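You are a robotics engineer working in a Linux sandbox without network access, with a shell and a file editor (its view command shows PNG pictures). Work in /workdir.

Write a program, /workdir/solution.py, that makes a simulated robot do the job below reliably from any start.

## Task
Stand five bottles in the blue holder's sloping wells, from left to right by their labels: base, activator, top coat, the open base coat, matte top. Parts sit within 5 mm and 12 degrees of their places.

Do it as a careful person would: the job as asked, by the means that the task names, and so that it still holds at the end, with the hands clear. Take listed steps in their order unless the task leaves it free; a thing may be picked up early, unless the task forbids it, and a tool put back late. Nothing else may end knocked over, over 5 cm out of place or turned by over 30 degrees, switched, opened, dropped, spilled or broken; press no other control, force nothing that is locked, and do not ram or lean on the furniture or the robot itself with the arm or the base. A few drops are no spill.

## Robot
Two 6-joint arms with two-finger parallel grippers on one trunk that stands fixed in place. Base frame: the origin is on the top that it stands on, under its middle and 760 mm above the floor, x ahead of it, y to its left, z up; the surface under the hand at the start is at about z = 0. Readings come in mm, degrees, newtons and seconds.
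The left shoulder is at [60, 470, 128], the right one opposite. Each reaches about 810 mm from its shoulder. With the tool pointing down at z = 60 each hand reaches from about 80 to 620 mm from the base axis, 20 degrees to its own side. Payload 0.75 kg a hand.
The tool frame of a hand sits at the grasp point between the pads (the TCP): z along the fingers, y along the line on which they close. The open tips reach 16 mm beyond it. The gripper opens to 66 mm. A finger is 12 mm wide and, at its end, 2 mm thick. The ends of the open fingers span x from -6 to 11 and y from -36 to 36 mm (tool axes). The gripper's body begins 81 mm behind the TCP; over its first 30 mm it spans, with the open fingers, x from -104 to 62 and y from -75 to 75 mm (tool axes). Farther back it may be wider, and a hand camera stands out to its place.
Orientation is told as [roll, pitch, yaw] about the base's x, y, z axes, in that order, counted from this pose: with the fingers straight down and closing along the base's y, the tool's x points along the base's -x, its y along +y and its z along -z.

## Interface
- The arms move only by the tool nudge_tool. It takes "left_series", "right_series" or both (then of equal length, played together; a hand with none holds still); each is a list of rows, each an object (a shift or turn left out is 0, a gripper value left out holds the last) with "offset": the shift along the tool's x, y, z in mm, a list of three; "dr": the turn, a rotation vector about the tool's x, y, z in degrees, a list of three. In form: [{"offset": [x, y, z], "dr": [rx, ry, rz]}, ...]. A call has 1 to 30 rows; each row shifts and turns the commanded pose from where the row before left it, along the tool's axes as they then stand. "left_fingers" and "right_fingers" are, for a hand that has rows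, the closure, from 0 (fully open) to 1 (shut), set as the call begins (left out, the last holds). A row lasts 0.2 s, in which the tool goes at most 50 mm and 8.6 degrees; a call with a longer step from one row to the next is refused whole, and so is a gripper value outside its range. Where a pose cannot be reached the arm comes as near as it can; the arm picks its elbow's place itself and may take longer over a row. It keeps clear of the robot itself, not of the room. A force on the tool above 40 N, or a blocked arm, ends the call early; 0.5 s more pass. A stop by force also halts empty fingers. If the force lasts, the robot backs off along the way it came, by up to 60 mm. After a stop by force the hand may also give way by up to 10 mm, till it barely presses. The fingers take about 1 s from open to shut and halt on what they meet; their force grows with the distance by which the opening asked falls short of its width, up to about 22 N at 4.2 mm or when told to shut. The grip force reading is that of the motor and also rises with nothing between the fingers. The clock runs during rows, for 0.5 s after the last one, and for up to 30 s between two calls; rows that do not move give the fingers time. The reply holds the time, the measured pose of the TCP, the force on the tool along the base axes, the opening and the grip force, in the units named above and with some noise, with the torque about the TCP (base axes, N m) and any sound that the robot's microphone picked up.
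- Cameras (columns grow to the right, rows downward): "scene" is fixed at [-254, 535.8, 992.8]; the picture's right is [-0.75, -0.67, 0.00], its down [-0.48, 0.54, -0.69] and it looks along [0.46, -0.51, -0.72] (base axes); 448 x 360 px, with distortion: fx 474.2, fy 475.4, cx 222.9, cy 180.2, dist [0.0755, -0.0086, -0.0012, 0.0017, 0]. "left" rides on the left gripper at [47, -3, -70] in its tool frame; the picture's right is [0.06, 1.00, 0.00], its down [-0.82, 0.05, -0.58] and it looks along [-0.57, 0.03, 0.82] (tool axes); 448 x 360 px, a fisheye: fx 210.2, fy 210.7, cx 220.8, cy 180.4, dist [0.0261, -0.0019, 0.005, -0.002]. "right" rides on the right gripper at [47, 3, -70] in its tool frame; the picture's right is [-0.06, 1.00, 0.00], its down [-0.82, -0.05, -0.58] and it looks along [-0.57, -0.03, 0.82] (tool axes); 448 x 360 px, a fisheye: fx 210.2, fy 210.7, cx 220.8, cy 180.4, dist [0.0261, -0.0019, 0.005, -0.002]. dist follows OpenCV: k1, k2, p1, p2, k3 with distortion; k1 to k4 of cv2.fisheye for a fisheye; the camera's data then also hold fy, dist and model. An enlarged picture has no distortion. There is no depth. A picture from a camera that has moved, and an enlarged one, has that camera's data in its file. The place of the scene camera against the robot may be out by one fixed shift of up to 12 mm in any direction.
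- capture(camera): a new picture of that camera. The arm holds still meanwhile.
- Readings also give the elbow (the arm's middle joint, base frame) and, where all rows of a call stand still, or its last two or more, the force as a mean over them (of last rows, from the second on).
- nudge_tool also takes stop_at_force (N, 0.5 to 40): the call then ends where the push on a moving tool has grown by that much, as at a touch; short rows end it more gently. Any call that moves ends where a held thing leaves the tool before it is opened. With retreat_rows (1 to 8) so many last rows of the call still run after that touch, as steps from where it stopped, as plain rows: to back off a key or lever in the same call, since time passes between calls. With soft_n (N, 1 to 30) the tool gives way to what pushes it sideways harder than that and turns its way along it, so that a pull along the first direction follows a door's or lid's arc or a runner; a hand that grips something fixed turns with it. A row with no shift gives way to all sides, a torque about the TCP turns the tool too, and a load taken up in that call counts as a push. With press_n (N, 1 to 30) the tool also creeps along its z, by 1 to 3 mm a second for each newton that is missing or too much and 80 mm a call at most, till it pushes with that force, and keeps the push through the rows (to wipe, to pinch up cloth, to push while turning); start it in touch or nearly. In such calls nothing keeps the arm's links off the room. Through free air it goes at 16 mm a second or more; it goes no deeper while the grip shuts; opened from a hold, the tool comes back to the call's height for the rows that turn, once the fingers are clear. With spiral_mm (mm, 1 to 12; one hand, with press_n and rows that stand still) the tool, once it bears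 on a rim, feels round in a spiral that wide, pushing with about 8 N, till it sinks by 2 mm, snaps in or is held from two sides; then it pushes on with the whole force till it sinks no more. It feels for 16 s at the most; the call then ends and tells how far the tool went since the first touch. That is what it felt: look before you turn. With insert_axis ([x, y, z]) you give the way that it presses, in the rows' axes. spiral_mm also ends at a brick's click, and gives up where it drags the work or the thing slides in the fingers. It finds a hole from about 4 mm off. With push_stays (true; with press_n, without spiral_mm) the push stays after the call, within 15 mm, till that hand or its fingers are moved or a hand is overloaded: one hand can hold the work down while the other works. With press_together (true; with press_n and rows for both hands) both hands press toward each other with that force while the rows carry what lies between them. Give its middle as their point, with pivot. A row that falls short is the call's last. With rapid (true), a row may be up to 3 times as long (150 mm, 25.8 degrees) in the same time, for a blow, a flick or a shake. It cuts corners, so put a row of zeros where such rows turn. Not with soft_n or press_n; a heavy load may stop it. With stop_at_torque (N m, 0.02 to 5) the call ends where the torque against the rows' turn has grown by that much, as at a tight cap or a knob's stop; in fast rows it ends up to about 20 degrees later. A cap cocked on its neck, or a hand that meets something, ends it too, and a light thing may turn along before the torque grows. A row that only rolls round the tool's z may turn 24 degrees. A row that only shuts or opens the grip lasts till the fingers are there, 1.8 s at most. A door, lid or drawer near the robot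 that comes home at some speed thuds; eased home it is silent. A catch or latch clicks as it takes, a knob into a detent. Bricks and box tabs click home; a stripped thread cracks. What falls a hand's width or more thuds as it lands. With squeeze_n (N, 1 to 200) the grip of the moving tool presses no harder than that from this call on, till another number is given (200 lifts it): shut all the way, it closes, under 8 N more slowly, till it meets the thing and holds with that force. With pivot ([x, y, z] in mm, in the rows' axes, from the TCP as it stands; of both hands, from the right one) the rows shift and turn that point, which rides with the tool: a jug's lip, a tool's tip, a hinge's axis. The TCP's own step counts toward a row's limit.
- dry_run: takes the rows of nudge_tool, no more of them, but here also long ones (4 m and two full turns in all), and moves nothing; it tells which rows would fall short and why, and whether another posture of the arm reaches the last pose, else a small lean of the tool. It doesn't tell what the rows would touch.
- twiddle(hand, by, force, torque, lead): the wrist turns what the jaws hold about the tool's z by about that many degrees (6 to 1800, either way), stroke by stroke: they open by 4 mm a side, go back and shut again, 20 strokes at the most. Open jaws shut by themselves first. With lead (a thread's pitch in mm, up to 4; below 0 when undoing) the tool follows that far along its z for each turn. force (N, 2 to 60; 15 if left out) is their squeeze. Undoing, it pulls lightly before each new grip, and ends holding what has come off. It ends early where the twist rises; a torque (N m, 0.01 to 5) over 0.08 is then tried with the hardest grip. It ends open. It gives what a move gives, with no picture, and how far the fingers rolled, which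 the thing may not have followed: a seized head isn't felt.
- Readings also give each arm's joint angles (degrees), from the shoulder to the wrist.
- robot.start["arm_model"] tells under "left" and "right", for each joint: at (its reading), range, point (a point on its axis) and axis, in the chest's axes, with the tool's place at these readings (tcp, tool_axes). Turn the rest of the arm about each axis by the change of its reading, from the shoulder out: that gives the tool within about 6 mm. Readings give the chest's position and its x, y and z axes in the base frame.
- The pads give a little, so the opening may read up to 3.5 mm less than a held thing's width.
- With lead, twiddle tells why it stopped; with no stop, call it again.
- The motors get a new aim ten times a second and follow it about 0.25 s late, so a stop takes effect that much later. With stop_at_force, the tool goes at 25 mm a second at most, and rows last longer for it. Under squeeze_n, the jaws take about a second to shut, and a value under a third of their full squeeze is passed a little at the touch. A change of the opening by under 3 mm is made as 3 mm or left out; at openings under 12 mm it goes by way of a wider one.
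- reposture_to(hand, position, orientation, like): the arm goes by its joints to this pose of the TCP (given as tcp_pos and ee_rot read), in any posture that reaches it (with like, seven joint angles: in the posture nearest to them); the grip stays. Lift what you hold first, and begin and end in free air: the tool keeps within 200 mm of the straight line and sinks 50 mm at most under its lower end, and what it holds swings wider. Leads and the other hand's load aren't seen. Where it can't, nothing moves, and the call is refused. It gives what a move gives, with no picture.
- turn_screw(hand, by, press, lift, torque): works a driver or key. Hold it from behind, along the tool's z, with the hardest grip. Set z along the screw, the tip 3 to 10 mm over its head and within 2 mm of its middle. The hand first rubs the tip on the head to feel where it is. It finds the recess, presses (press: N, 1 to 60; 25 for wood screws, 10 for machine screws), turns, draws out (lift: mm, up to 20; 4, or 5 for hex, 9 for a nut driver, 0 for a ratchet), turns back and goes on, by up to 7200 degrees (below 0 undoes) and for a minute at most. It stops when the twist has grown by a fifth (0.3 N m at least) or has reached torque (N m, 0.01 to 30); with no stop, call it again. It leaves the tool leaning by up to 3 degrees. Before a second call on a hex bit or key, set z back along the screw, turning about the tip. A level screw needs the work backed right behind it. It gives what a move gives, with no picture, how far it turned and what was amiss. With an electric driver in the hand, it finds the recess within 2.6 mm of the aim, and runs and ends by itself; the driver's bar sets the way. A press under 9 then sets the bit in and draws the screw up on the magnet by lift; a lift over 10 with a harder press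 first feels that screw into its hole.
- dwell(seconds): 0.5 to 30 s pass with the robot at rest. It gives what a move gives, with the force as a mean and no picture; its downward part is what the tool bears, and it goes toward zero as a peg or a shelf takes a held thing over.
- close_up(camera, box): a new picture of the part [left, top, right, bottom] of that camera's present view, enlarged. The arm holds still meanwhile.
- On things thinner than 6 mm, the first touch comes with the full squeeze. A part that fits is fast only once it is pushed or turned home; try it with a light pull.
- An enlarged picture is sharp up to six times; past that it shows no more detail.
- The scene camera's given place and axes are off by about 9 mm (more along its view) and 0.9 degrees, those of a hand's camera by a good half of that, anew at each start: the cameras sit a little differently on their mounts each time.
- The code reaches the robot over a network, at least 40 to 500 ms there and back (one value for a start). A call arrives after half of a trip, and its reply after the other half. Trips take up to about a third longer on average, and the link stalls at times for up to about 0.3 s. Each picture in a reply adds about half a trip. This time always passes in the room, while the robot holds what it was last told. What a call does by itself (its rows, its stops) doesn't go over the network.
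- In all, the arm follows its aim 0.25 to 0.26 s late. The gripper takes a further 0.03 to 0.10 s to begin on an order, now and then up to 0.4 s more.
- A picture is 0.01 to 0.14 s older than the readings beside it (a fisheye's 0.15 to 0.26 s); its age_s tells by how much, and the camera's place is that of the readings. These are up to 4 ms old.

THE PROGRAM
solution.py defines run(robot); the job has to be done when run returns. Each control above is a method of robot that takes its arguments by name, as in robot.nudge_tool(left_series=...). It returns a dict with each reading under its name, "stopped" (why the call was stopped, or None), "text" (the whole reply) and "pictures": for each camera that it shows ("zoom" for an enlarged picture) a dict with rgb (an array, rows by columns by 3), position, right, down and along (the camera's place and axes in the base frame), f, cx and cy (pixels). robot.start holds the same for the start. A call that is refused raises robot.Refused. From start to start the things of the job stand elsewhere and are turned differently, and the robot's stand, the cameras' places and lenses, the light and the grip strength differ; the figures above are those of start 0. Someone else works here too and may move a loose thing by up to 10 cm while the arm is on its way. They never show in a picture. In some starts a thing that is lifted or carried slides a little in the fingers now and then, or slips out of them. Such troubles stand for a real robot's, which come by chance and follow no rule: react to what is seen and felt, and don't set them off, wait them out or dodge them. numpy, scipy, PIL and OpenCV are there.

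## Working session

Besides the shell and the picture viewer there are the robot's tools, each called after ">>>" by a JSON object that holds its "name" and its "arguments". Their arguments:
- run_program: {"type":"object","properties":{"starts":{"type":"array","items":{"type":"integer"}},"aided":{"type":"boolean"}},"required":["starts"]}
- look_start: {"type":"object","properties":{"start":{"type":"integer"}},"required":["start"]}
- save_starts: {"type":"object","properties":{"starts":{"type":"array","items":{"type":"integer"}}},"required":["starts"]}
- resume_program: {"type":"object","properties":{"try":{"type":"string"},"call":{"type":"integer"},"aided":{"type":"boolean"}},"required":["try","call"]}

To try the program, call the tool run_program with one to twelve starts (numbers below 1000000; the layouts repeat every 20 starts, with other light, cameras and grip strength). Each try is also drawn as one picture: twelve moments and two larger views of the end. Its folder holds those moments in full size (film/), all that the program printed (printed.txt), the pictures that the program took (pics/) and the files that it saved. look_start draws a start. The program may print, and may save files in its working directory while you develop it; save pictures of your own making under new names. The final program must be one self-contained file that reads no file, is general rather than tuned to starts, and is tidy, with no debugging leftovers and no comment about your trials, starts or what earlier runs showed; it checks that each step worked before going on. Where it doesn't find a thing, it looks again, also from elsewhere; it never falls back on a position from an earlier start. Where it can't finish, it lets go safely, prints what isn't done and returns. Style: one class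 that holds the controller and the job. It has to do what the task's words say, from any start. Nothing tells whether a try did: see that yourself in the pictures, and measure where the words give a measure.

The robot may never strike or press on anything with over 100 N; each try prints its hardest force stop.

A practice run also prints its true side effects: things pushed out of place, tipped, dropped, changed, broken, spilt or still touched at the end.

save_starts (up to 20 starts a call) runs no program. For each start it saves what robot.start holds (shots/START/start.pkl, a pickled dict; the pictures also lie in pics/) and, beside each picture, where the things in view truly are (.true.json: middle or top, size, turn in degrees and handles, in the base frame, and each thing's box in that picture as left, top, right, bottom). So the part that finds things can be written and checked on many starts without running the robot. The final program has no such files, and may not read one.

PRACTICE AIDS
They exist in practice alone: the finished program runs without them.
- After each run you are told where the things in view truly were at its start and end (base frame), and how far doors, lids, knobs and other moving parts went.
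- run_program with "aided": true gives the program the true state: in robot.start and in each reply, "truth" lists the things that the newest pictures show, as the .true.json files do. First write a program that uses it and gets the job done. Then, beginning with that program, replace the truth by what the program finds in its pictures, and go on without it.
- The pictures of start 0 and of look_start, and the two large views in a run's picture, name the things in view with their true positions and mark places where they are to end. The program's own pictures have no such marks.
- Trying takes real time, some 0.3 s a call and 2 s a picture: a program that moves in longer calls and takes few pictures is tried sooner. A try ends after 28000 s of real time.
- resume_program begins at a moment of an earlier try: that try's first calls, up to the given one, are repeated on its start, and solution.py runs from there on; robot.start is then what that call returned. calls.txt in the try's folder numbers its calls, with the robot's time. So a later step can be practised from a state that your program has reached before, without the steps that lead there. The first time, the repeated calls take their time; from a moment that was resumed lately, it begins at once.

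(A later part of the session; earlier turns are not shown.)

>>> {"name": "run_program", "arguments": {"starts": [402,405,406,408,409,411,412,413,414,415]}}

```text
start 402: the program ran to its end; ended at 550 s after 372 calls; force stops 0; side effects: none; picture: runs/015_start402/film.png
truly, at the start (base frame, mm): dip base bottle middle [222.0, 105.0, 26.0], turned -60.0 degrees; activator bottle middle [211.0, -49.0, 26.0], turned -117.0 degrees; top coat bottle middle [313.0, 150.0, 26.0], turned -57.0 degrees; base coat gel bottle middle [283.0, -140.0, 26.0], turned -97.0 degrees; matte top coat bottle middle [212.0, 33.0, 26.0], turned -72.0 degrees; top coat brush cap middle [313.0, 150.0, 42.0], turned -57.0 degrees; lilac powder lid middle [325.0, 225.0, 28.0], turned -75.0 degrees; white powder lid middle [415.0, 235.0, 28.0], turned -65.0 degrees; green-stand nail tip middle [311.0, -246.0, 36.0], turned -20.0 degrees; activator brush cap middle [211.0, -49.0, 42.0], turned -117.0 degrees; base coat gel brush cap middle [349.0, -57.0, 9.0], turned 11.0 degrees; lilac powder jar middle [325.0, 225.0, 15.0], turned -75.0 degrees; white powder jar middle [415.0, 235.0, 15.0], turned -65.0 degrees; gold-stand nail tip middle [236.0, -216.0, 36.0], turned -28.0 degrees; teal marble ink brush cap middle [435.0, -265.0, 40.0], turned -115.0 degrees; dip base brush cap middle [222.0, 105.0, 42.0], turned -60.0 degrees
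truly, at the end (base frame, mm): dip base bottle middle [404.0, 83.0, 35.0], turned -88.0 degrees; activator bottle middle [222.0, -50.0, 26.0], turned 126.0 degrees; top coat bottle middle [403.0, 0.0, 35.0], turned -90.0 degrees; base coat gel bottle middle [426.0, -40.0, 35.0], turned -84.0 degrees; matte top coat bottle middle [403.0, -82.0, 35.0], turned -89.0 degrees; blue-stand nail tip middle [246.0, -335.0, 36.0], turned 5.0 degrees; silver-stand nail tip middle [229.0, -275.0, 36.0], turned -10.0 degrees; black-stand nail tip middle [326.0, -310.0, 36.0], turned 10.0 degrees; blue tip stand middle [245.0, -335.0, 18.0], turned 5.0 degrees; emery board middle [215.0, 430.0, 2.0], turned -87.0 degrees; buffing block middle [235.0, 265.0, 13.0], turned -102.0 degrees; dip tray middle [325.0, 325.0, 8.0], turned -10.0 degrees; nail art brush middle [215.0, -456.0, 4.0], turned 86.0 degrees; silver tip stand middle [228.0, -275.0, 18.0], turned -10.0 degrees; green-stand nail tip middle [311.0, -246.0, 36.0], turned -20.0 degrees; black tip stand middle [325.0, -310.0, 18.0], turned 10.0 degrees
truly, parts that move: sanding bit turns from 0 (shut) to 360 (open) degrees: 0 at the start, 0 to 0 on the way, 0 at the end
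   SLID base 66 [  4.2  -1.1 -21. ] [-5.7  1.7]
activator: its well cannot be made out
    at call 104
letting go: there is no way to put it down
    at call 106
activator: the right arm cannot reach along its way
    at call 106
letting go: the right arm cannot reach along its way
    at call 107
activator: the right arm cannot reach along its way
    at call 107
letting go: the right arm cannot reach along its way
    at call 108
top coat: the right arm cannot reach along its way
    at call 108
letting go: the right arm cannot reach along its way
    at call 109
top coat: the right arm cannot reach along its way
    at call 109
letting go: the right arm cannot reach along its way
    at call 110
top coat: the right arm cannot reach along its way
    at call 110
letting go: the right arm cannot reach along its way
    at call 111
base coat: the right arm cannot reach along its way
    at call 111
letting go: the right arm cannot reach along its way
    at call 112
base coat: the right arm cannot reach along its way
    at call 112
letting go: the right arm cannot reach along its way
    at call 113
base coat: the right arm cannot reach along its way
    at call 113
letting go: the right arm cannot reach along its way
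    at call 114
matte top: the right arm cannot reach along its way
    at call 114
letting go: the right arm cannot reach along its way
    at call 115
matte top: the right arm cannot reach along its way
    at call 115
letting go: the right arm cannot reach along its way
    at call 116
matte top: it is not where it was
    at call 134
activator: its well cannot be made out
    at call 159
activator: its well cannot be made out
    at call 198
activator: its well cannot be made out
    at call 240
Not in their wells: activator

start 405: the program ran to its end; ended at 270 s after 208 calls; force stops 0; side effects: none; picture: runs/015_start405/film.png
truly, at the start (base frame, mm): dip base bottle middle [242.0, 112.0, 26.0], turned -56.0 degrees; activator bottle middle [224.0, -65.0, 26.0], turned -98.0 degrees; top coat bottle middle [319.0, 148.0, 26.0], turned -58.0 degrees; base coat gel bottle middle [293.0, -152.0, 26.0], turned -91.0 degrees; matte top coat bottle middle [202.0, -8.0, 26.0], turned -47.0 degrees; top coat brush cap middle [319.0, 148.0, 42.0], turned -58.0 degrees; dip base brush cap middle [242.0, 112.0, 42.0], turned -56.0 degrees; lilac powder lid middle [325.0, 225.0, 28.0], turned -75.0 degrees; green-stand nail tip middle [311.0, -246.0, 36.0], turned -20.0 degrees; activator brush cap middle [224.0, -65.0, 42.0], turned -98.0 degrees; lilac powder jar middle [325.0, 225.0, 15.0], turned -75.0 degrees; gold-stand nail tip middle [236.0, -216.0, 36.0], turned -28.0 degrees; white powder lid middle [415.0, 235.0, 28.0], turned -65.0 degrees; teal marble ink brush cap middle [435.0, -265.0, 40.0], turned -115.0 degrees; matte top coat brush cap middle [202.0, -8.0, 40.0], turned -47.0 degrees; green tip stand middle [310.0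, -245.0, 18.0], turned -20.0 degrees
truly, at the end (base frame, mm): dip base bottle middle [404.0, 83.0, 35.0], turned -86.0 degrees; activator bottle middle [427.0, 40.0, 35.0], turned -79.0 degrees; top coat bottle middle [403.0, 0.0, 35.0], turned -88.0 degrees; base coat gel bottle middle [426.0, -40.0, 35.0], turned -76.0 degrees; matte top coat bottle middle [403.0, -82.0, 35.0], turned -88.0 degrees; blue-stand nail tip middle [246.0, -335.0, 36.0], turned 5.0 degrees; sanding bit middle [315.0, 441.0, 23.0], turned to 0.0 degrees (shut 0.0, open 360.0); silver-stand nail tip middle [229.0, -275.0, 36.0], turned -10.0 degrees; emery board middle [215.0, 430.0, 2.0], turned -87.0 degrees; blue tip stand middle [245.0, -335.0, 18.0], turned 5.0 degrees; black-stand nail tip middle [326.0, -310.0, 36.0], turned 10.0 degrees; dip tray middle [325.0, 325.0, 8.0], turned -10.0 degrees; buffing block middle [235.0, 265.0, 13.0], turned -102.0 degrees; nail art brush middle [215.0, -456.0, 4.0], turned 86.0 degrees; silver tip stand middle [228.0, -275.0, 18.0], turned -10.0 degrees; green-stand nail tip middle [311.0, -246.0, 36.0], turned -20.0 degrees
truly, parts that move: sanding bit turns from 0 (shut) to 360 (open) degrees: 0 at the start, 0 to 0 on the way, 0 at the end; drill switch slides from 0 (shut) to 8 (open) mm: -0 at the start, -0 to -0 on the way, -0 at the end
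   SLID matte top 187 [  2.7  -0.  -12.1] [-2.9  0.8]
All five bottles are in.

start 406: the program ran to its end; ended at 473 s after 292 calls; force stops 0; side effects: none; picture: runs/015_start406/film.png
truly, at the start (base frame, mm): dip base bottle middle [214.0, 89.0, 26.0], turned -31.0 degrees; activator bottle middle [205.0, -77.0, 26.0], turned -79.0 degrees; top coat bottle middle [318.0, 143.0, 26.0], turned -42.0 degrees; base coat gel bottle middle [296.0, -147.0, 26.0], turned -89.0 degrees; matte top coat bottle middle [202.0, 1.0, 26.0], turned -54.0 degrees; top coat brush cap middle [318.0, 143.0, 42.0], turned -42.0 degrees; activator brush cap middle [205.0, -77.0, 42.0], turned -79.0 degrees; base coat gel brush cap middle [350.0, -55.0, 9.0], turned 19.0 degrees; matte top coat brush cap middle [202.0, 1.0, 40.0], turned -54.0 degrees; dip base brush cap middle [214.0, 89.0, 42.0], turned -31.0 degrees; glitter finger rest middle [319.0, 2.0, 11.0], turned -90.0 degrees; lilac powder lid middle [325.0, 225.0, 28.0], turned -75.0 degrees; green-stand nail tip middle [311.0, -246.0, 36.0], turned -20.0 degrees; gold-stand nail tip middle [236.0, -216.0, 36.0], turned -28.0 degrees; hexagon bottle holder middle [412.0, 0.0, 15.0], turned -90.0 degrees; lilac powder jar middle [325.0, 225.0, 15.0], turned -75.0 degrees
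truly, at the end (base frame, mm): dip base bottle middle [404.0, 83.0, 35.0], turned -86.0 degrees; activator bottle middle [427.0, 40.0, 35.0], turned -97.0 degrees; top coat bottle middle [403.0, 0.0, 35.0], turned -96.0 degrees; base coat gel bottle middle [426.0, -40.0, 35.0], turned -90.0 degrees; matte top coat bottle middle [403.0, -82.0, 35.0], turned -86.0 degrees; blue-stand nail tip middle [246.0, -335.0, 36.0], turned 5.0 degrees; silver-stand nail tip middle [229.0, -275.0, 36.0], turned -10.0 degrees; black-stand nail tip middle [326.0, -310.0, 36.0], turned 10.0 degrees; blue tip stand middle [245.0, -335.0, 18.0], turned 5.0 degrees; sanding bit middle [315.0, 441.0, 23.0], turned to 0.0 degrees (shut 0.0, open 360.0); emery board middle [215.0, 430.0, 2.0], turned -87.0 degrees; silver tip stand middle [228.0, -275.0, 18.0], turned -10.0 degrees; green-stand nail tip middle [311.0, -246.0, 36.0], turned -20.0 degrees; buffing block middle [235.0, 265.0, 13.0], turned -102.0 degrees; dip tray middle [325.0, 325.0, 8.0], turned -10.0 degrees; black tip stand middle [325.0, -310.0, 18.0], turned 10.0 degrees
truly, parts that move: sanding bit turns from 0 (shut) to 360 (open) degrees: 0 at the start, 0 to 0 on the way, 0 at the end; drill switch slides from 0 (shut) to 8 (open) mm: -0 at the start, -0 to -0 on the way, -0 at the end
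activator: its well cannot be made out
    at call 98
top coat: it is not where it was
    at call 156
top coat: it is not where it was
    at call 171
top coat: it is not where it was
    at call 186
   SLID matte top 229 [  2.2   0.2 -13.9] [-2.1 -0.6]
All five bottles are in.

start 408: the program ran to its end; ended at 251 s after 210 calls; force stops 0; side effects: none; picture: runs/015_start408/film.png
truly, at the start (base frame, mm): dip base bottle middle [234.0, 50.0, 26.0], turned -24.0 degrees; activator bottle middle [222.0, -97.0, 26.0], turned -90.0 degrees; top coat bottle middle [318.0, 105.0, 26.0], turned -52.0 degrees; base coat gel bottle middle [279.0, -195.0, 26.0], turned -97.0 degrees; matte top coat bottle middle [210.0, -16.0, 26.0], turned -75.0 degrees; top coat brush cap middle [318.0, 105.0, 42.0], turned -52.0 degrees; dip base brush cap middle [234.0, 50.0, 42.0], turned -24.0 degrees; lilac powder lid middle [325.0, 175.0, 28.0], turned -75.0 degrees; activator brush cap middle [222.0, -97.0, 42.0], turned -90.0 degrees; white powder lid middle [415.0, 185.0, 28.0], turned -65.0 degrees; lilac powder jar middle [325.0, 175.0, 15.0], turned -75.0 degrees; matte top coat brush cap middle [210.0, -16.0, 40.0], turned -75.0 degrees; white powder jar middle [415.0, 185.0, 15.0], turned -65.0 degrees; base coat gel brush cap middle [346.0, -112.0, 9.0], turned 10.0 degrees; green-stand nail tip middle [311.0, -296.0, 36.0], turned -20.0 degrees; gold-stand nail tip middle [236.0, -266.0, 36.0], turned -28.0 degrees
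truly, at the end (base frame, mm): dip base bottle middle [404.0, 33.0, 35.0], turned -67.0 degrees; activator bottle middle [427.0, -9.0, 35.0], turned -83.0 degrees; top coat bottle middle [403.0, -50.0, 35.0], turned -69.0 degrees; base coat gel bottle middle [426.0, -90.0, 35.0], turned -79.0 degrees; matte top coat bottle middle [403.0, -132.0, 35.0], turned -84.0 degrees; blue-stand nail tip middle [246.0, -385.0, 36.0], turned 5.0 degrees; silver-stand nail tip middle [229.0, -325.0, 36.0], turned -10.0 degrees; black-stand nail tip middle [326.0, -360.0, 36.0], turned 10.0 degrees; blue tip stand middle [245.0, -385.0, 18.0], turned 5.0 degrees; green-stand nail tip middle [311.0, -296.0, 36.0], turned -20.0 degrees; gold-stand nail tip middle [236.0, -266.0, 36.0], turned -28.0 degrees; silver tip stand middle [228.0, -325.0, 18.0], turned -10.0 degrees; emery board middle [215.0, 380.0, 2.0], turned -87.0 degrees; black tip stand middle [325.0, -360.0, 18.0], turned 10.0 degrees; green tip stand middle [310.0, -295.0, 18.0], turned -20.0 degrees; gold tip stand middle [235.0, -265.0, 18.0], turned -28.0 degrees
truly, parts that move: sanding bit turns from 0 (shut) to 360 (open) degrees: 0 at the start, 0 to 0 on the way, 0 at the end; drill switch slides from 0 (shut) to 8 (open) mm: -0 at the start, -0 to -0 on the way, -0 at the end
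   SLID activator 94 [  1.9   0.5 -18. ] [-3.  -1.1]
All five bottles are in.

start 409: the program ran to its end; ended at 340 s after 210 calls; force stops 0; side effects: none; picture: runs/015_start409/film.png
truly, at the start (base frame, mm): dip base bottle middle [240.0, 116.0, 26.0], turned -42.0 degrees; activator bottle middle [208.0, -58.0, 26.0], turned -97.0 degrees; top coat bottle middle [319.0, 148.0, 26.0], turned -58.0 degrees; base coat gel bottle middle [275.0, -153.0, 26.0], turned -95.0 degrees; matte top coat bottle middle [211.0, 15.0, 26.0], turned -70.0 degrees; top coat brush cap middle [319.0, 148.0, 42.0], turned -58.0 degrees; dip base brush cap middle [240.0, 116.0, 42.0], turned -42.0 degrees; green-stand nail tip middle [311.0, -246.0, 36.0], turned -20.0 degrees; activator brush cap middle [208.0, -58.0, 42.0], turned -97.0 degrees; lilac powder lid middle [325.0, 225.0, 28.0], turned -75.0 degrees; base coat gel brush cap middle [339.0, -67.0, 9.0], turned 12.0 degrees; gold-stand nail tip middle [236.0, -216.0, 36.0], turned -28.0 degrees; matte top coat brush cap middle [211.0, 15.0, 40.0], turned -70.0 degrees; teal marble ink brush cap middle [435.0, -265.0, 40.0], turned -115.0 degrees; lilac powder jar middle [325.0, 225.0, 15.0], turned -75.0 degrees; green tip stand middle [310.0, -245.0, 18.0], turned -20.0 degrees
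truly, at the end (base frame, mm): dip base bottle middle [404.0, 83.0, 35.0], turned -81.0 degrees; activator bottle middle [427.0, 41.0, 35.0], turned -83.0 degrees; top coat bottle middle [403.0, 0.0, 35.0], turned -83.0 degrees; base coat gel bottle middle [426.0, -40.0, 35.0], turned -84.0 degrees; matte top coat bottle middle [403.0, -82.0, 35.0], turned -86.0 degrees; blue-stand nail tip middle [246.0, -335.0, 36.0], turned 5.0 degrees; silver-stand nail tip middle [229.0, -275.0, 36.0], turned -10.0 degrees; black-stand nail tip middle [326.0, -310.0, 36.0], turned 10.0 degrees; blue tip stand middle [245.0, -335.0, 18.0], turned 5.0 degrees; sanding bit middle [315.0, 441.0, 23.0], turned to 0.0 degrees (shut 0.0, open 360.0); emery board middle [215.0, 430.0, 2.0], turned -87.0 degrees; buffing block middle [235.0, 265.0, 13.0], turned -102.0 degrees; silver tip stand middle [228.0, -275.0, 18.0], turned -10.0 degrees; nail art brush middle [215.0, -456.0, 4.0], turned 86.0 degrees; dip tray middle [325.0, 325.0, 8.0], turned -10.0 degrees; green-stand nail tip middle [311.0, -246.0, 36.0], turned -20.0 degrees
truly, parts that move: sanding bit turns from 0 (shut) to 360 (open) degrees: 0 at the start, 0 to 0 on the way, 0 at the end; drill switch slides from 0 (shut) to 8 (open) mm: -0 at the start, -0 to -0 on the way, -0 at the end
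All five bottles are in.

start 411: the program ran to its end; ended at 242 s after 210 calls; force stops 0; side effects: none; picture: runs/015_start411/film.png
truly, at the start (base frame, mm): dip base bottle middle [238.0, 37.0, 26.0], turned -18.0 degrees; activator bottle middle [223.0, -117.0, 26.0], turned -97.0 degrees; top coat bottle middle [310.0, 89.0, 26.0], turned -60.0 degrees; base coat gel bottle middle [266.0, -194.0, 26.0], turned -99.0 degrees; matte top coat bottle middle [207.0, -47.0, 26.0], turned -48.0 degrees; top coat brush cap middle [310.0, 89.0, 42.0], turned -60.0 degrees; green-stand nail tip middle [311.0, -295.0, 36.0], turned -20.0 degrees; dip base brush cap middle [238.0, 37.0, 42.0], turned -18.0 degrees; teal marble ink brush cap middle [435.0, -315.0, 40.0], turned -115.0 degrees; gold-stand nail tip middle [236.0, -266.0, 36.0], turned -28.0 degrees; lilac powder lid middle [325.0, 175.0, 28.0], turned -75.0 degrees; black-stand nail tip middle [326.0, -360.0, 36.0], turned 10.0 degrees; green tip stand middle [310.0, -295.0, 18.0], turned -20.0 degrees; silver-stand nail tip middle [229.0, -325.0, 36.0], turned -10.0 degrees; white powder lid middle [415.0, 185.0, 28.0], turned -65.0 degrees; lilac powder jar middle [325.0, 175.0, 15.0], turned -75.0 degrees
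truly, at the end (base frame, mm): dip base bottle middle [403.0, 33.0, 35.0], turned -60.0 degrees; activator bottle middle [427.0, -10.0, 35.0], turned -92.0 degrees; top coat bottle middle [403.0, -50.0, 35.0], turned -86.0 degrees; base coat gel bottle middle [426.0, -90.0, 35.0], turned -80.0 degrees; matte top coat bottle middle [403.0, -132.0, 35.0], turned -84.0 degrees; blue-stand nail tip middle [246.0, -385.0, 36.0], turned 5.0 degrees; silver-stand nail tip middle [229.0, -325.0, 36.0], turned -10.0 degrees; black-stand nail tip middle [326.0, -360.0, 36.0], turned 10.0 degrees; green-stand nail tip middle [311.0, -295.0, 36.0], turned -20.0 degrees; blue tip stand middle [245.0, -385.0, 18.0], turned 5.0 degrees; gold-stand nail tip middle [236.0, -266.0, 36.0], turned -28.0 degrees; silver tip stand middle [228.0, -325.0, 18.0], turned -10.0 degrees; sanding bit middle [315.0, 391.0, 23.0], turned to 0.0 degrees (shut 0.0, open 360.0); emery board middle [215.0, 380.0, 2.0], turned -87.0 degrees; black tip stand middle [325.0, -360.0, 18.0], turned 10.0 degrees; green tip stand middle [310.0, -295.0, 18.0], turned -20.0 degrees
truly, parts that move: sanding bit turns from 0 (shut) to 360 (open) degrees: 0 at the start, 0 to 0 on the way, 0 at the end; drill switch slides from 0 (shut) to 8 (open) mm: -0 at the start, -0 to -0 on the way, -0 at the end
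All five bottles are in.

start 412: the program ran to its end; ended at 277 s after 206 calls; force stops 0; side effects: none; picture: runs/015_start412/film.png
truly, at the start (base frame, mm): dip base bottle middle [239.0, 73.0, 26.0], turned -48.0 degrees; activator bottle middle [202.0, -68.0, 26.0], turned -76.0 degrees; top coat bottle middle [301.0, 131.0, 26.0], turned -71.0 degrees; base coat gel bottle middle [283.0, -160.0, 26.0], turned -91.0 degrees; matte top coat bottle middle [213.0, 15.0, 26.0], turned -69.0 degrees; top coat brush cap middle [301.0, 131.0, 42.0], turned -71.0 degrees; dip base brush cap middle [239.0, 73.0, 42.0], turned -48.0 degrees; green-stand nail tip middle [311.0, -246.0, 36.0], turned -20.0 degrees; gold-stand nail tip middle [236.0, -216.0, 36.0], turned -28.0 degrees; activator brush cap middle [202.0, -68.0, 42.0], turned -76.0 degrees; matte top coat brush cap middle [213.0, 15.0, 40.0], turned -69.0 degrees; lilac powder lid middle [325.0, 225.0, 28.0], turned -75.0 degrees; base coat gel brush cap middle [341.0, -70.0, 9.0], turned 16.0 degrees; teal marble ink brush cap middle [435.0, -265.0, 40.0], turned -115.0 degrees; green tip stand middle [310.0, -245.0, 18.0], turned -20.0 degrees; glitter finger rest middle [319.0, 2.0, 11.0], turned -90.0 degrees
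truly, at the end (base frame, mm): dip base bottle middle [404.0, 83.0, 35.0], turned -89.0 degrees; activator bottle middle [427.0, 41.0, 35.0], turned -60.0 degrees; top coat bottle middle [403.0, 0.0, 35.0], turned -96.0 degrees; base coat gel bottle middle [426.0, -40.0, 35.0], turned -75.0 degrees; matte top coat bottle middle [403.0, -82.0, 35.0], turned -92.0 degrees; blue-stand nail tip middle [246.0, -335.0, 36.0], turned 5.0 degrees; silver-stand nail tip middle [229.0, -275.0, 36.0], turned -10.0 degrees; black-stand nail tip middle [326.0, -310.0, 36.0], turned 10.0 degrees; blue tip stand middle [245.0, -335.0, 18.0], turned 5.0 degrees; sanding bit middle [315.0, 441.0, 23.0], turned to 0.0 degrees (shut 0.0, open 360.0); emery board middle [215.0, 430.0, 2.0], turned -87.0 degrees; buffing block middle [235.0, 265.0, 13.0], turned -102.0 degrees; dip tray middle [325.0, 325.0, 8.0], turned -10.0 degrees; silver tip stand middle [228.0, -275.0, 18.0], turned -10.0 degrees; green-stand nail tip middle [311.0, -246.0, 36.0], turned -20.0 degrees; nail art brush middle [215.0, -456.0, 4.0], turned 86.0 degrees
truly, parts that move: sanding bit turns from 0 (shut) to 360 (open) degrees: 0 at the start, 0 to 0 on the way, 0 at the end; drill switch slides from 0 (shut) to 8 (open) mm: -0 at the start, -0 to -0 on the way, -0 at the end
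All five bottles are in.

start 413: the program ran to its end; ended at 251 s after 208 calls; force stops 0; side effects: none; picture: runs/015_start413/film.png
truly, at the start (base frame, mm): dip base bottle middle [213.0, -24.0, 26.0], turned -52.0 degrees; activator bottle middle [210.0, -162.0, 26.0], turned -90.0 degrees; top coat bottle middle [310.0, 50.0, 26.0], turned -65.0 degrees; base coat gel bottle middle [287.0, -254.0, 26.0], turned -90.0 degrees; matte top coat bottle middle [204.0, -105.0, 26.0], turned -62.0 degrees; top coat brush cap middle [310.0, 50.0, 42.0], turned -65.0 degrees; lilac powder lid middle [325.0, 125.0, 28.0], turned -75.0 degrees; white powder lid middle [415.0, 135.0, 28.0], turned -65.0 degrees; lilac powder jar middle [325.0, 125.0, 15.0], turned -75.0 degrees; dip base brush cap middle [213.0, -24.0, 42.0], turned -52.0 degrees; white powder jar middle [415.0, 135.0, 15.0], turned -65.0 degrees; green-stand nail tip middle [311.0, -346.0, 36.0], turned -20.0 degrees; buffing block middle [235.0, 165.0, 13.0], turned -102.0 degrees; gold-stand nail tip middle [236.0, -316.0, 36.0], turned -28.0 degrees; glitter finger rest middle [319.0, -98.0, 11.0], turned -90.0 degrees; hexagon bottle holder middle [412.0, -100.0, 15.0], turned -90.0 degrees
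truly, at the end (base frame, mm): dip base bottle middle [404.0, -17.0, 35.0], turned -85.0 degrees; activator bottle middle [427.0, -60.0, 35.0], turned -73.0 degrees; top coat bottle middle [403.0, -100.0, 35.0], turned -82.0 degrees; base coat gel bottle middle [426.0, -140.0, 35.0], turned -61.0 degrees; matte top coat bottle middle [403.0, -182.0, 35.0], turned -87.0 degrees; silver-stand nail tip middle [229.0, -375.0, 36.0], turned -10.0 degrees; gold-stand nail tip middle [236.0, -316.0, 36.0], turned -28.0 degrees; blue-stand nail tip middle [246.0, -435.0, 36.0], turned 5.0 degrees; green-stand nail tip middle [311.0, -346.0, 36.0], turned -20.0 degrees; black-stand nail tip middle [326.0, -410.0, 36.0], turned 10.0 degrees; silver tip stand middle [228.0, -375.0, 18.0], turned -10.0 degrees; gold tip stand middle [235.0, -315.0, 18.0], turned -28.0 degrees; emery board middle [215.0, 330.0, 2.0], turned -87.0 degrees; cordless nail drill middle [315.0, 420.0, 23.0], turned -90.0 degrees; blue tip stand middle [245.0, -435.0, 18.0], turned 5.0 degrees; green tip stand middle [310.0, -345.0, 18.0], turned -20.0 degrees
truly, parts that move: drill switch slides from 0 (shut) to 8 (open) mm: -0 at the start, -0 to -0 on the way, -0 at the end; sanding bit turns from 0 (shut) to 360 (open) degrees: 0 at the start, 0 to 0 on the way, 0 at the end
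All five bottles are in.

start 414: the program ran to its end; ended at 350 s after 212 calls; force stops 0; side effects: none; picture: runs/015_start414/film.png
truly, at the start (base frame, mm): dip base bottle middle [224.0, 95.0, 26.0], turned -12.0 degrees; activator bottle middle [202.0, -54.0, 26.0], turned -83.0 degrees; top coat bottle middle [313.0, 126.0, 26.0], turned -56.0 degrees; base coat gel bottle middle [294.0, -140.0, 26.0], turned -93.0 degrees; matte top coat bottle middle [207.0, 14.0, 26.0], turned -38.0 degrees; top coat brush cap middle [313.0, 126.0, 42.0], turned -56.0 degrees; dip base brush cap middle [224.0, 95.0, 42.0], turned -12.0 degrees; green-stand nail tip middle [311.0, -245.0, 36.0], turned -20.0 degrees; gold-stand nail tip middle [236.0, -216.0, 36.0], turned -28.0 degrees; lilac powder lid middle [325.0, 225.0, 28.0], turned -75.0 degrees; activator brush cap middle [202.0, -54.0, 42.0], turned -83.0 degrees; teal marble ink brush cap middle [435.0, -265.0, 40.0], turned -115.0 degrees; green tip stand middle [310.0, -245.0, 18.0], turned -20.0 degrees; lilac powder jar middle [325.0, 225.0, 15.0], turned -75.0 degrees; white powder lid middle [415.0, 235.0, 28.0], turned -65.0 degrees; base coat gel brush cap middle [354.0, -52.0, 9.0], turned 15.0 degrees
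truly, at the end (base frame, mm): dip base bottle middle [403.0, 83.0, 35.0], turned -69.0 degrees; activator bottle middle [426.0, 41.0, 35.0], turned -103.0 degrees; top coat bottle middle [402.0, 0.0, 35.0], turned -102.0 degrees; base coat gel bottle middle [426.0, -40.0, 35.0], turned -75.0 degrees; matte top coat bottle middle [403.0, -82.0, 35.0], turned -83.0 degrees; blue-stand nail tip middle [246.0, -335.0, 36.0], turned 5.0 degrees; silver-stand nail tip middle [229.0, -275.0, 36.0], turned -10.0 degrees; sanding bit middle [315.0, 441.0, 23.0], turned to 0.0 degrees (shut 0.0, open 360.0); emery board middle [215.0, 430.0, 2.0], turned -87.0 degrees; black-stand nail tip middle [326.0, -310.0, 36.0], turned 10.0 degrees; blue tip stand middle [245.0, -335.0, 18.0], turned 5.0 degrees; buffing block middle [235.0, 265.0, 13.0], turned -102.0 degrees; dip tray middle [325.0, 325.0, 8.0], turned -10.0 degrees; silver tip stand middle [228.0, -275.0, 18.0], turned -10.0 degrees; green-stand nail tip middle [311.0, -245.0, 36.0], turned -20.0 degrees; gold-stand nail tip middle [236.0, -216.0, 36.0], turned -28.0 degrees
truly, parts that move: sanding bit turns from 0 (shut) to 360 (open) degrees: 0 at the start, 0 to 0 on the way, 0 at the end; drill switch slides from 0 (shut) to 8 (open) mm: -0 at the start, -0 to -0 on the way, -0 at the end
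All five bottles are in.

start 415: the program ran to its end; ended at 745 s after 423 calls; force stops 0; side effects: none; picture: runs/015_start415/film.png
truly, at the start (base frame, mm): dip base bottle middle [214.0, 78.0, 26.0], turned -59.0 degrees; activator bottle middle [217.0, -79.0, 26.0], turned -111.0 degrees; top coat bottle middle [298.0, 142.0, 26.0], turned -33.0 degrees; base coat gel bottle middle [290.0, -152.0, 26.0], turned -89.0 degrees; matte top coat bottle middle [203.0, -2.0, 26.0], turned -36.0 degrees; top coat brush cap middle [298.0, 142.0, 42.0], turned -33.0 degrees; activator brush cap middle [217.0, -79.0, 42.0], turned -111.0 degrees; dip base brush cap middle [214.0, 78.0, 42.0], turned -59.0 degrees; lilac powder lid middle [325.0, 225.0, 28.0], turned -75.0 degrees; base coat gel brush cap middle [345.0, -61.0, 9.0], turned 18.0 degrees; lilac powder jar middle [325.0, 225.0, 15.0], turned -75.0 degrees; white powder lid middle [415.0, 235.0, 28.0], turned -65.0 degrees; green-stand nail tip middle [311.0, -246.0, 36.0], turned -20.0 degrees; matte top coat brush cap middle [203.0, -2.0, 40.0], turned -36.0 degrees; gold-stand nail tip middle [236.0, -216.0, 36.0], turned -28.0 degrees; glitter finger rest middle [319.0, 2.0, 11.0], turned -90.0 degrees
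truly, at the end (base frame, mm): dip base bottle middle [404.0, 83.0, 35.0], turned -89.0 degrees; activator bottle middle [427.0, 40.0, 35.0], turned -98.0 degrees; top coat bottle middle [403.0, 0.0, 35.0], turned -92.0 degrees; base coat gel bottle middle [426.0, -40.0, 35.0], turned -78.0 degrees; matte top coat bottle middle [403.0, -82.0, 35.0], turned -75.0 degrees; blue-stand nail tip middle [246.0, -335.0, 36.0], turned 5.0 degrees; silver-stand nail tip middle [229.0, -275.0, 36.0], turned -10.0 degrees; black-stand nail tip middle [326.0, -310.0, 36.0], turned 10.0 degrees; blue tip stand middle [245.0, -335.0, 18.0], turned 5.0 degrees; green-stand nail tip middle [311.0, -246.0, 36.0], turned -20.0 degrees; silver tip stand middle [228.0, -275.0, 18.0], turned -10.0 degrees; black tip stand middle [325.0, -310.0, 18.0], turned 10.0 degrees; gold-stand nail tip middle [236.0, -216.0, 36.0], turned -28.0 degrees; buffing block middle [235.0, 265.0, 13.0], turned -102.0 degrees; emery board middle [215.0, 430.0, 2.0], turned -87.0 degrees; dip tray middle [325.0, 325.0, 8.0], turned -10.0 degrees
truly, parts that move: sanding bit turns from 0 (shut) to 360 (open) degrees: 0 at the start, 0 to 0 on the way, 0 at the end
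activator: the holder is not where it was
    at call 107
activator: its well cannot be made out
    at call 146
activator: its well cannot be made out
    at call 185
base coat: the holder is not where it was
    at call 258
activator: the holder is not where it was
    at call 366
All five bottles are in.
```

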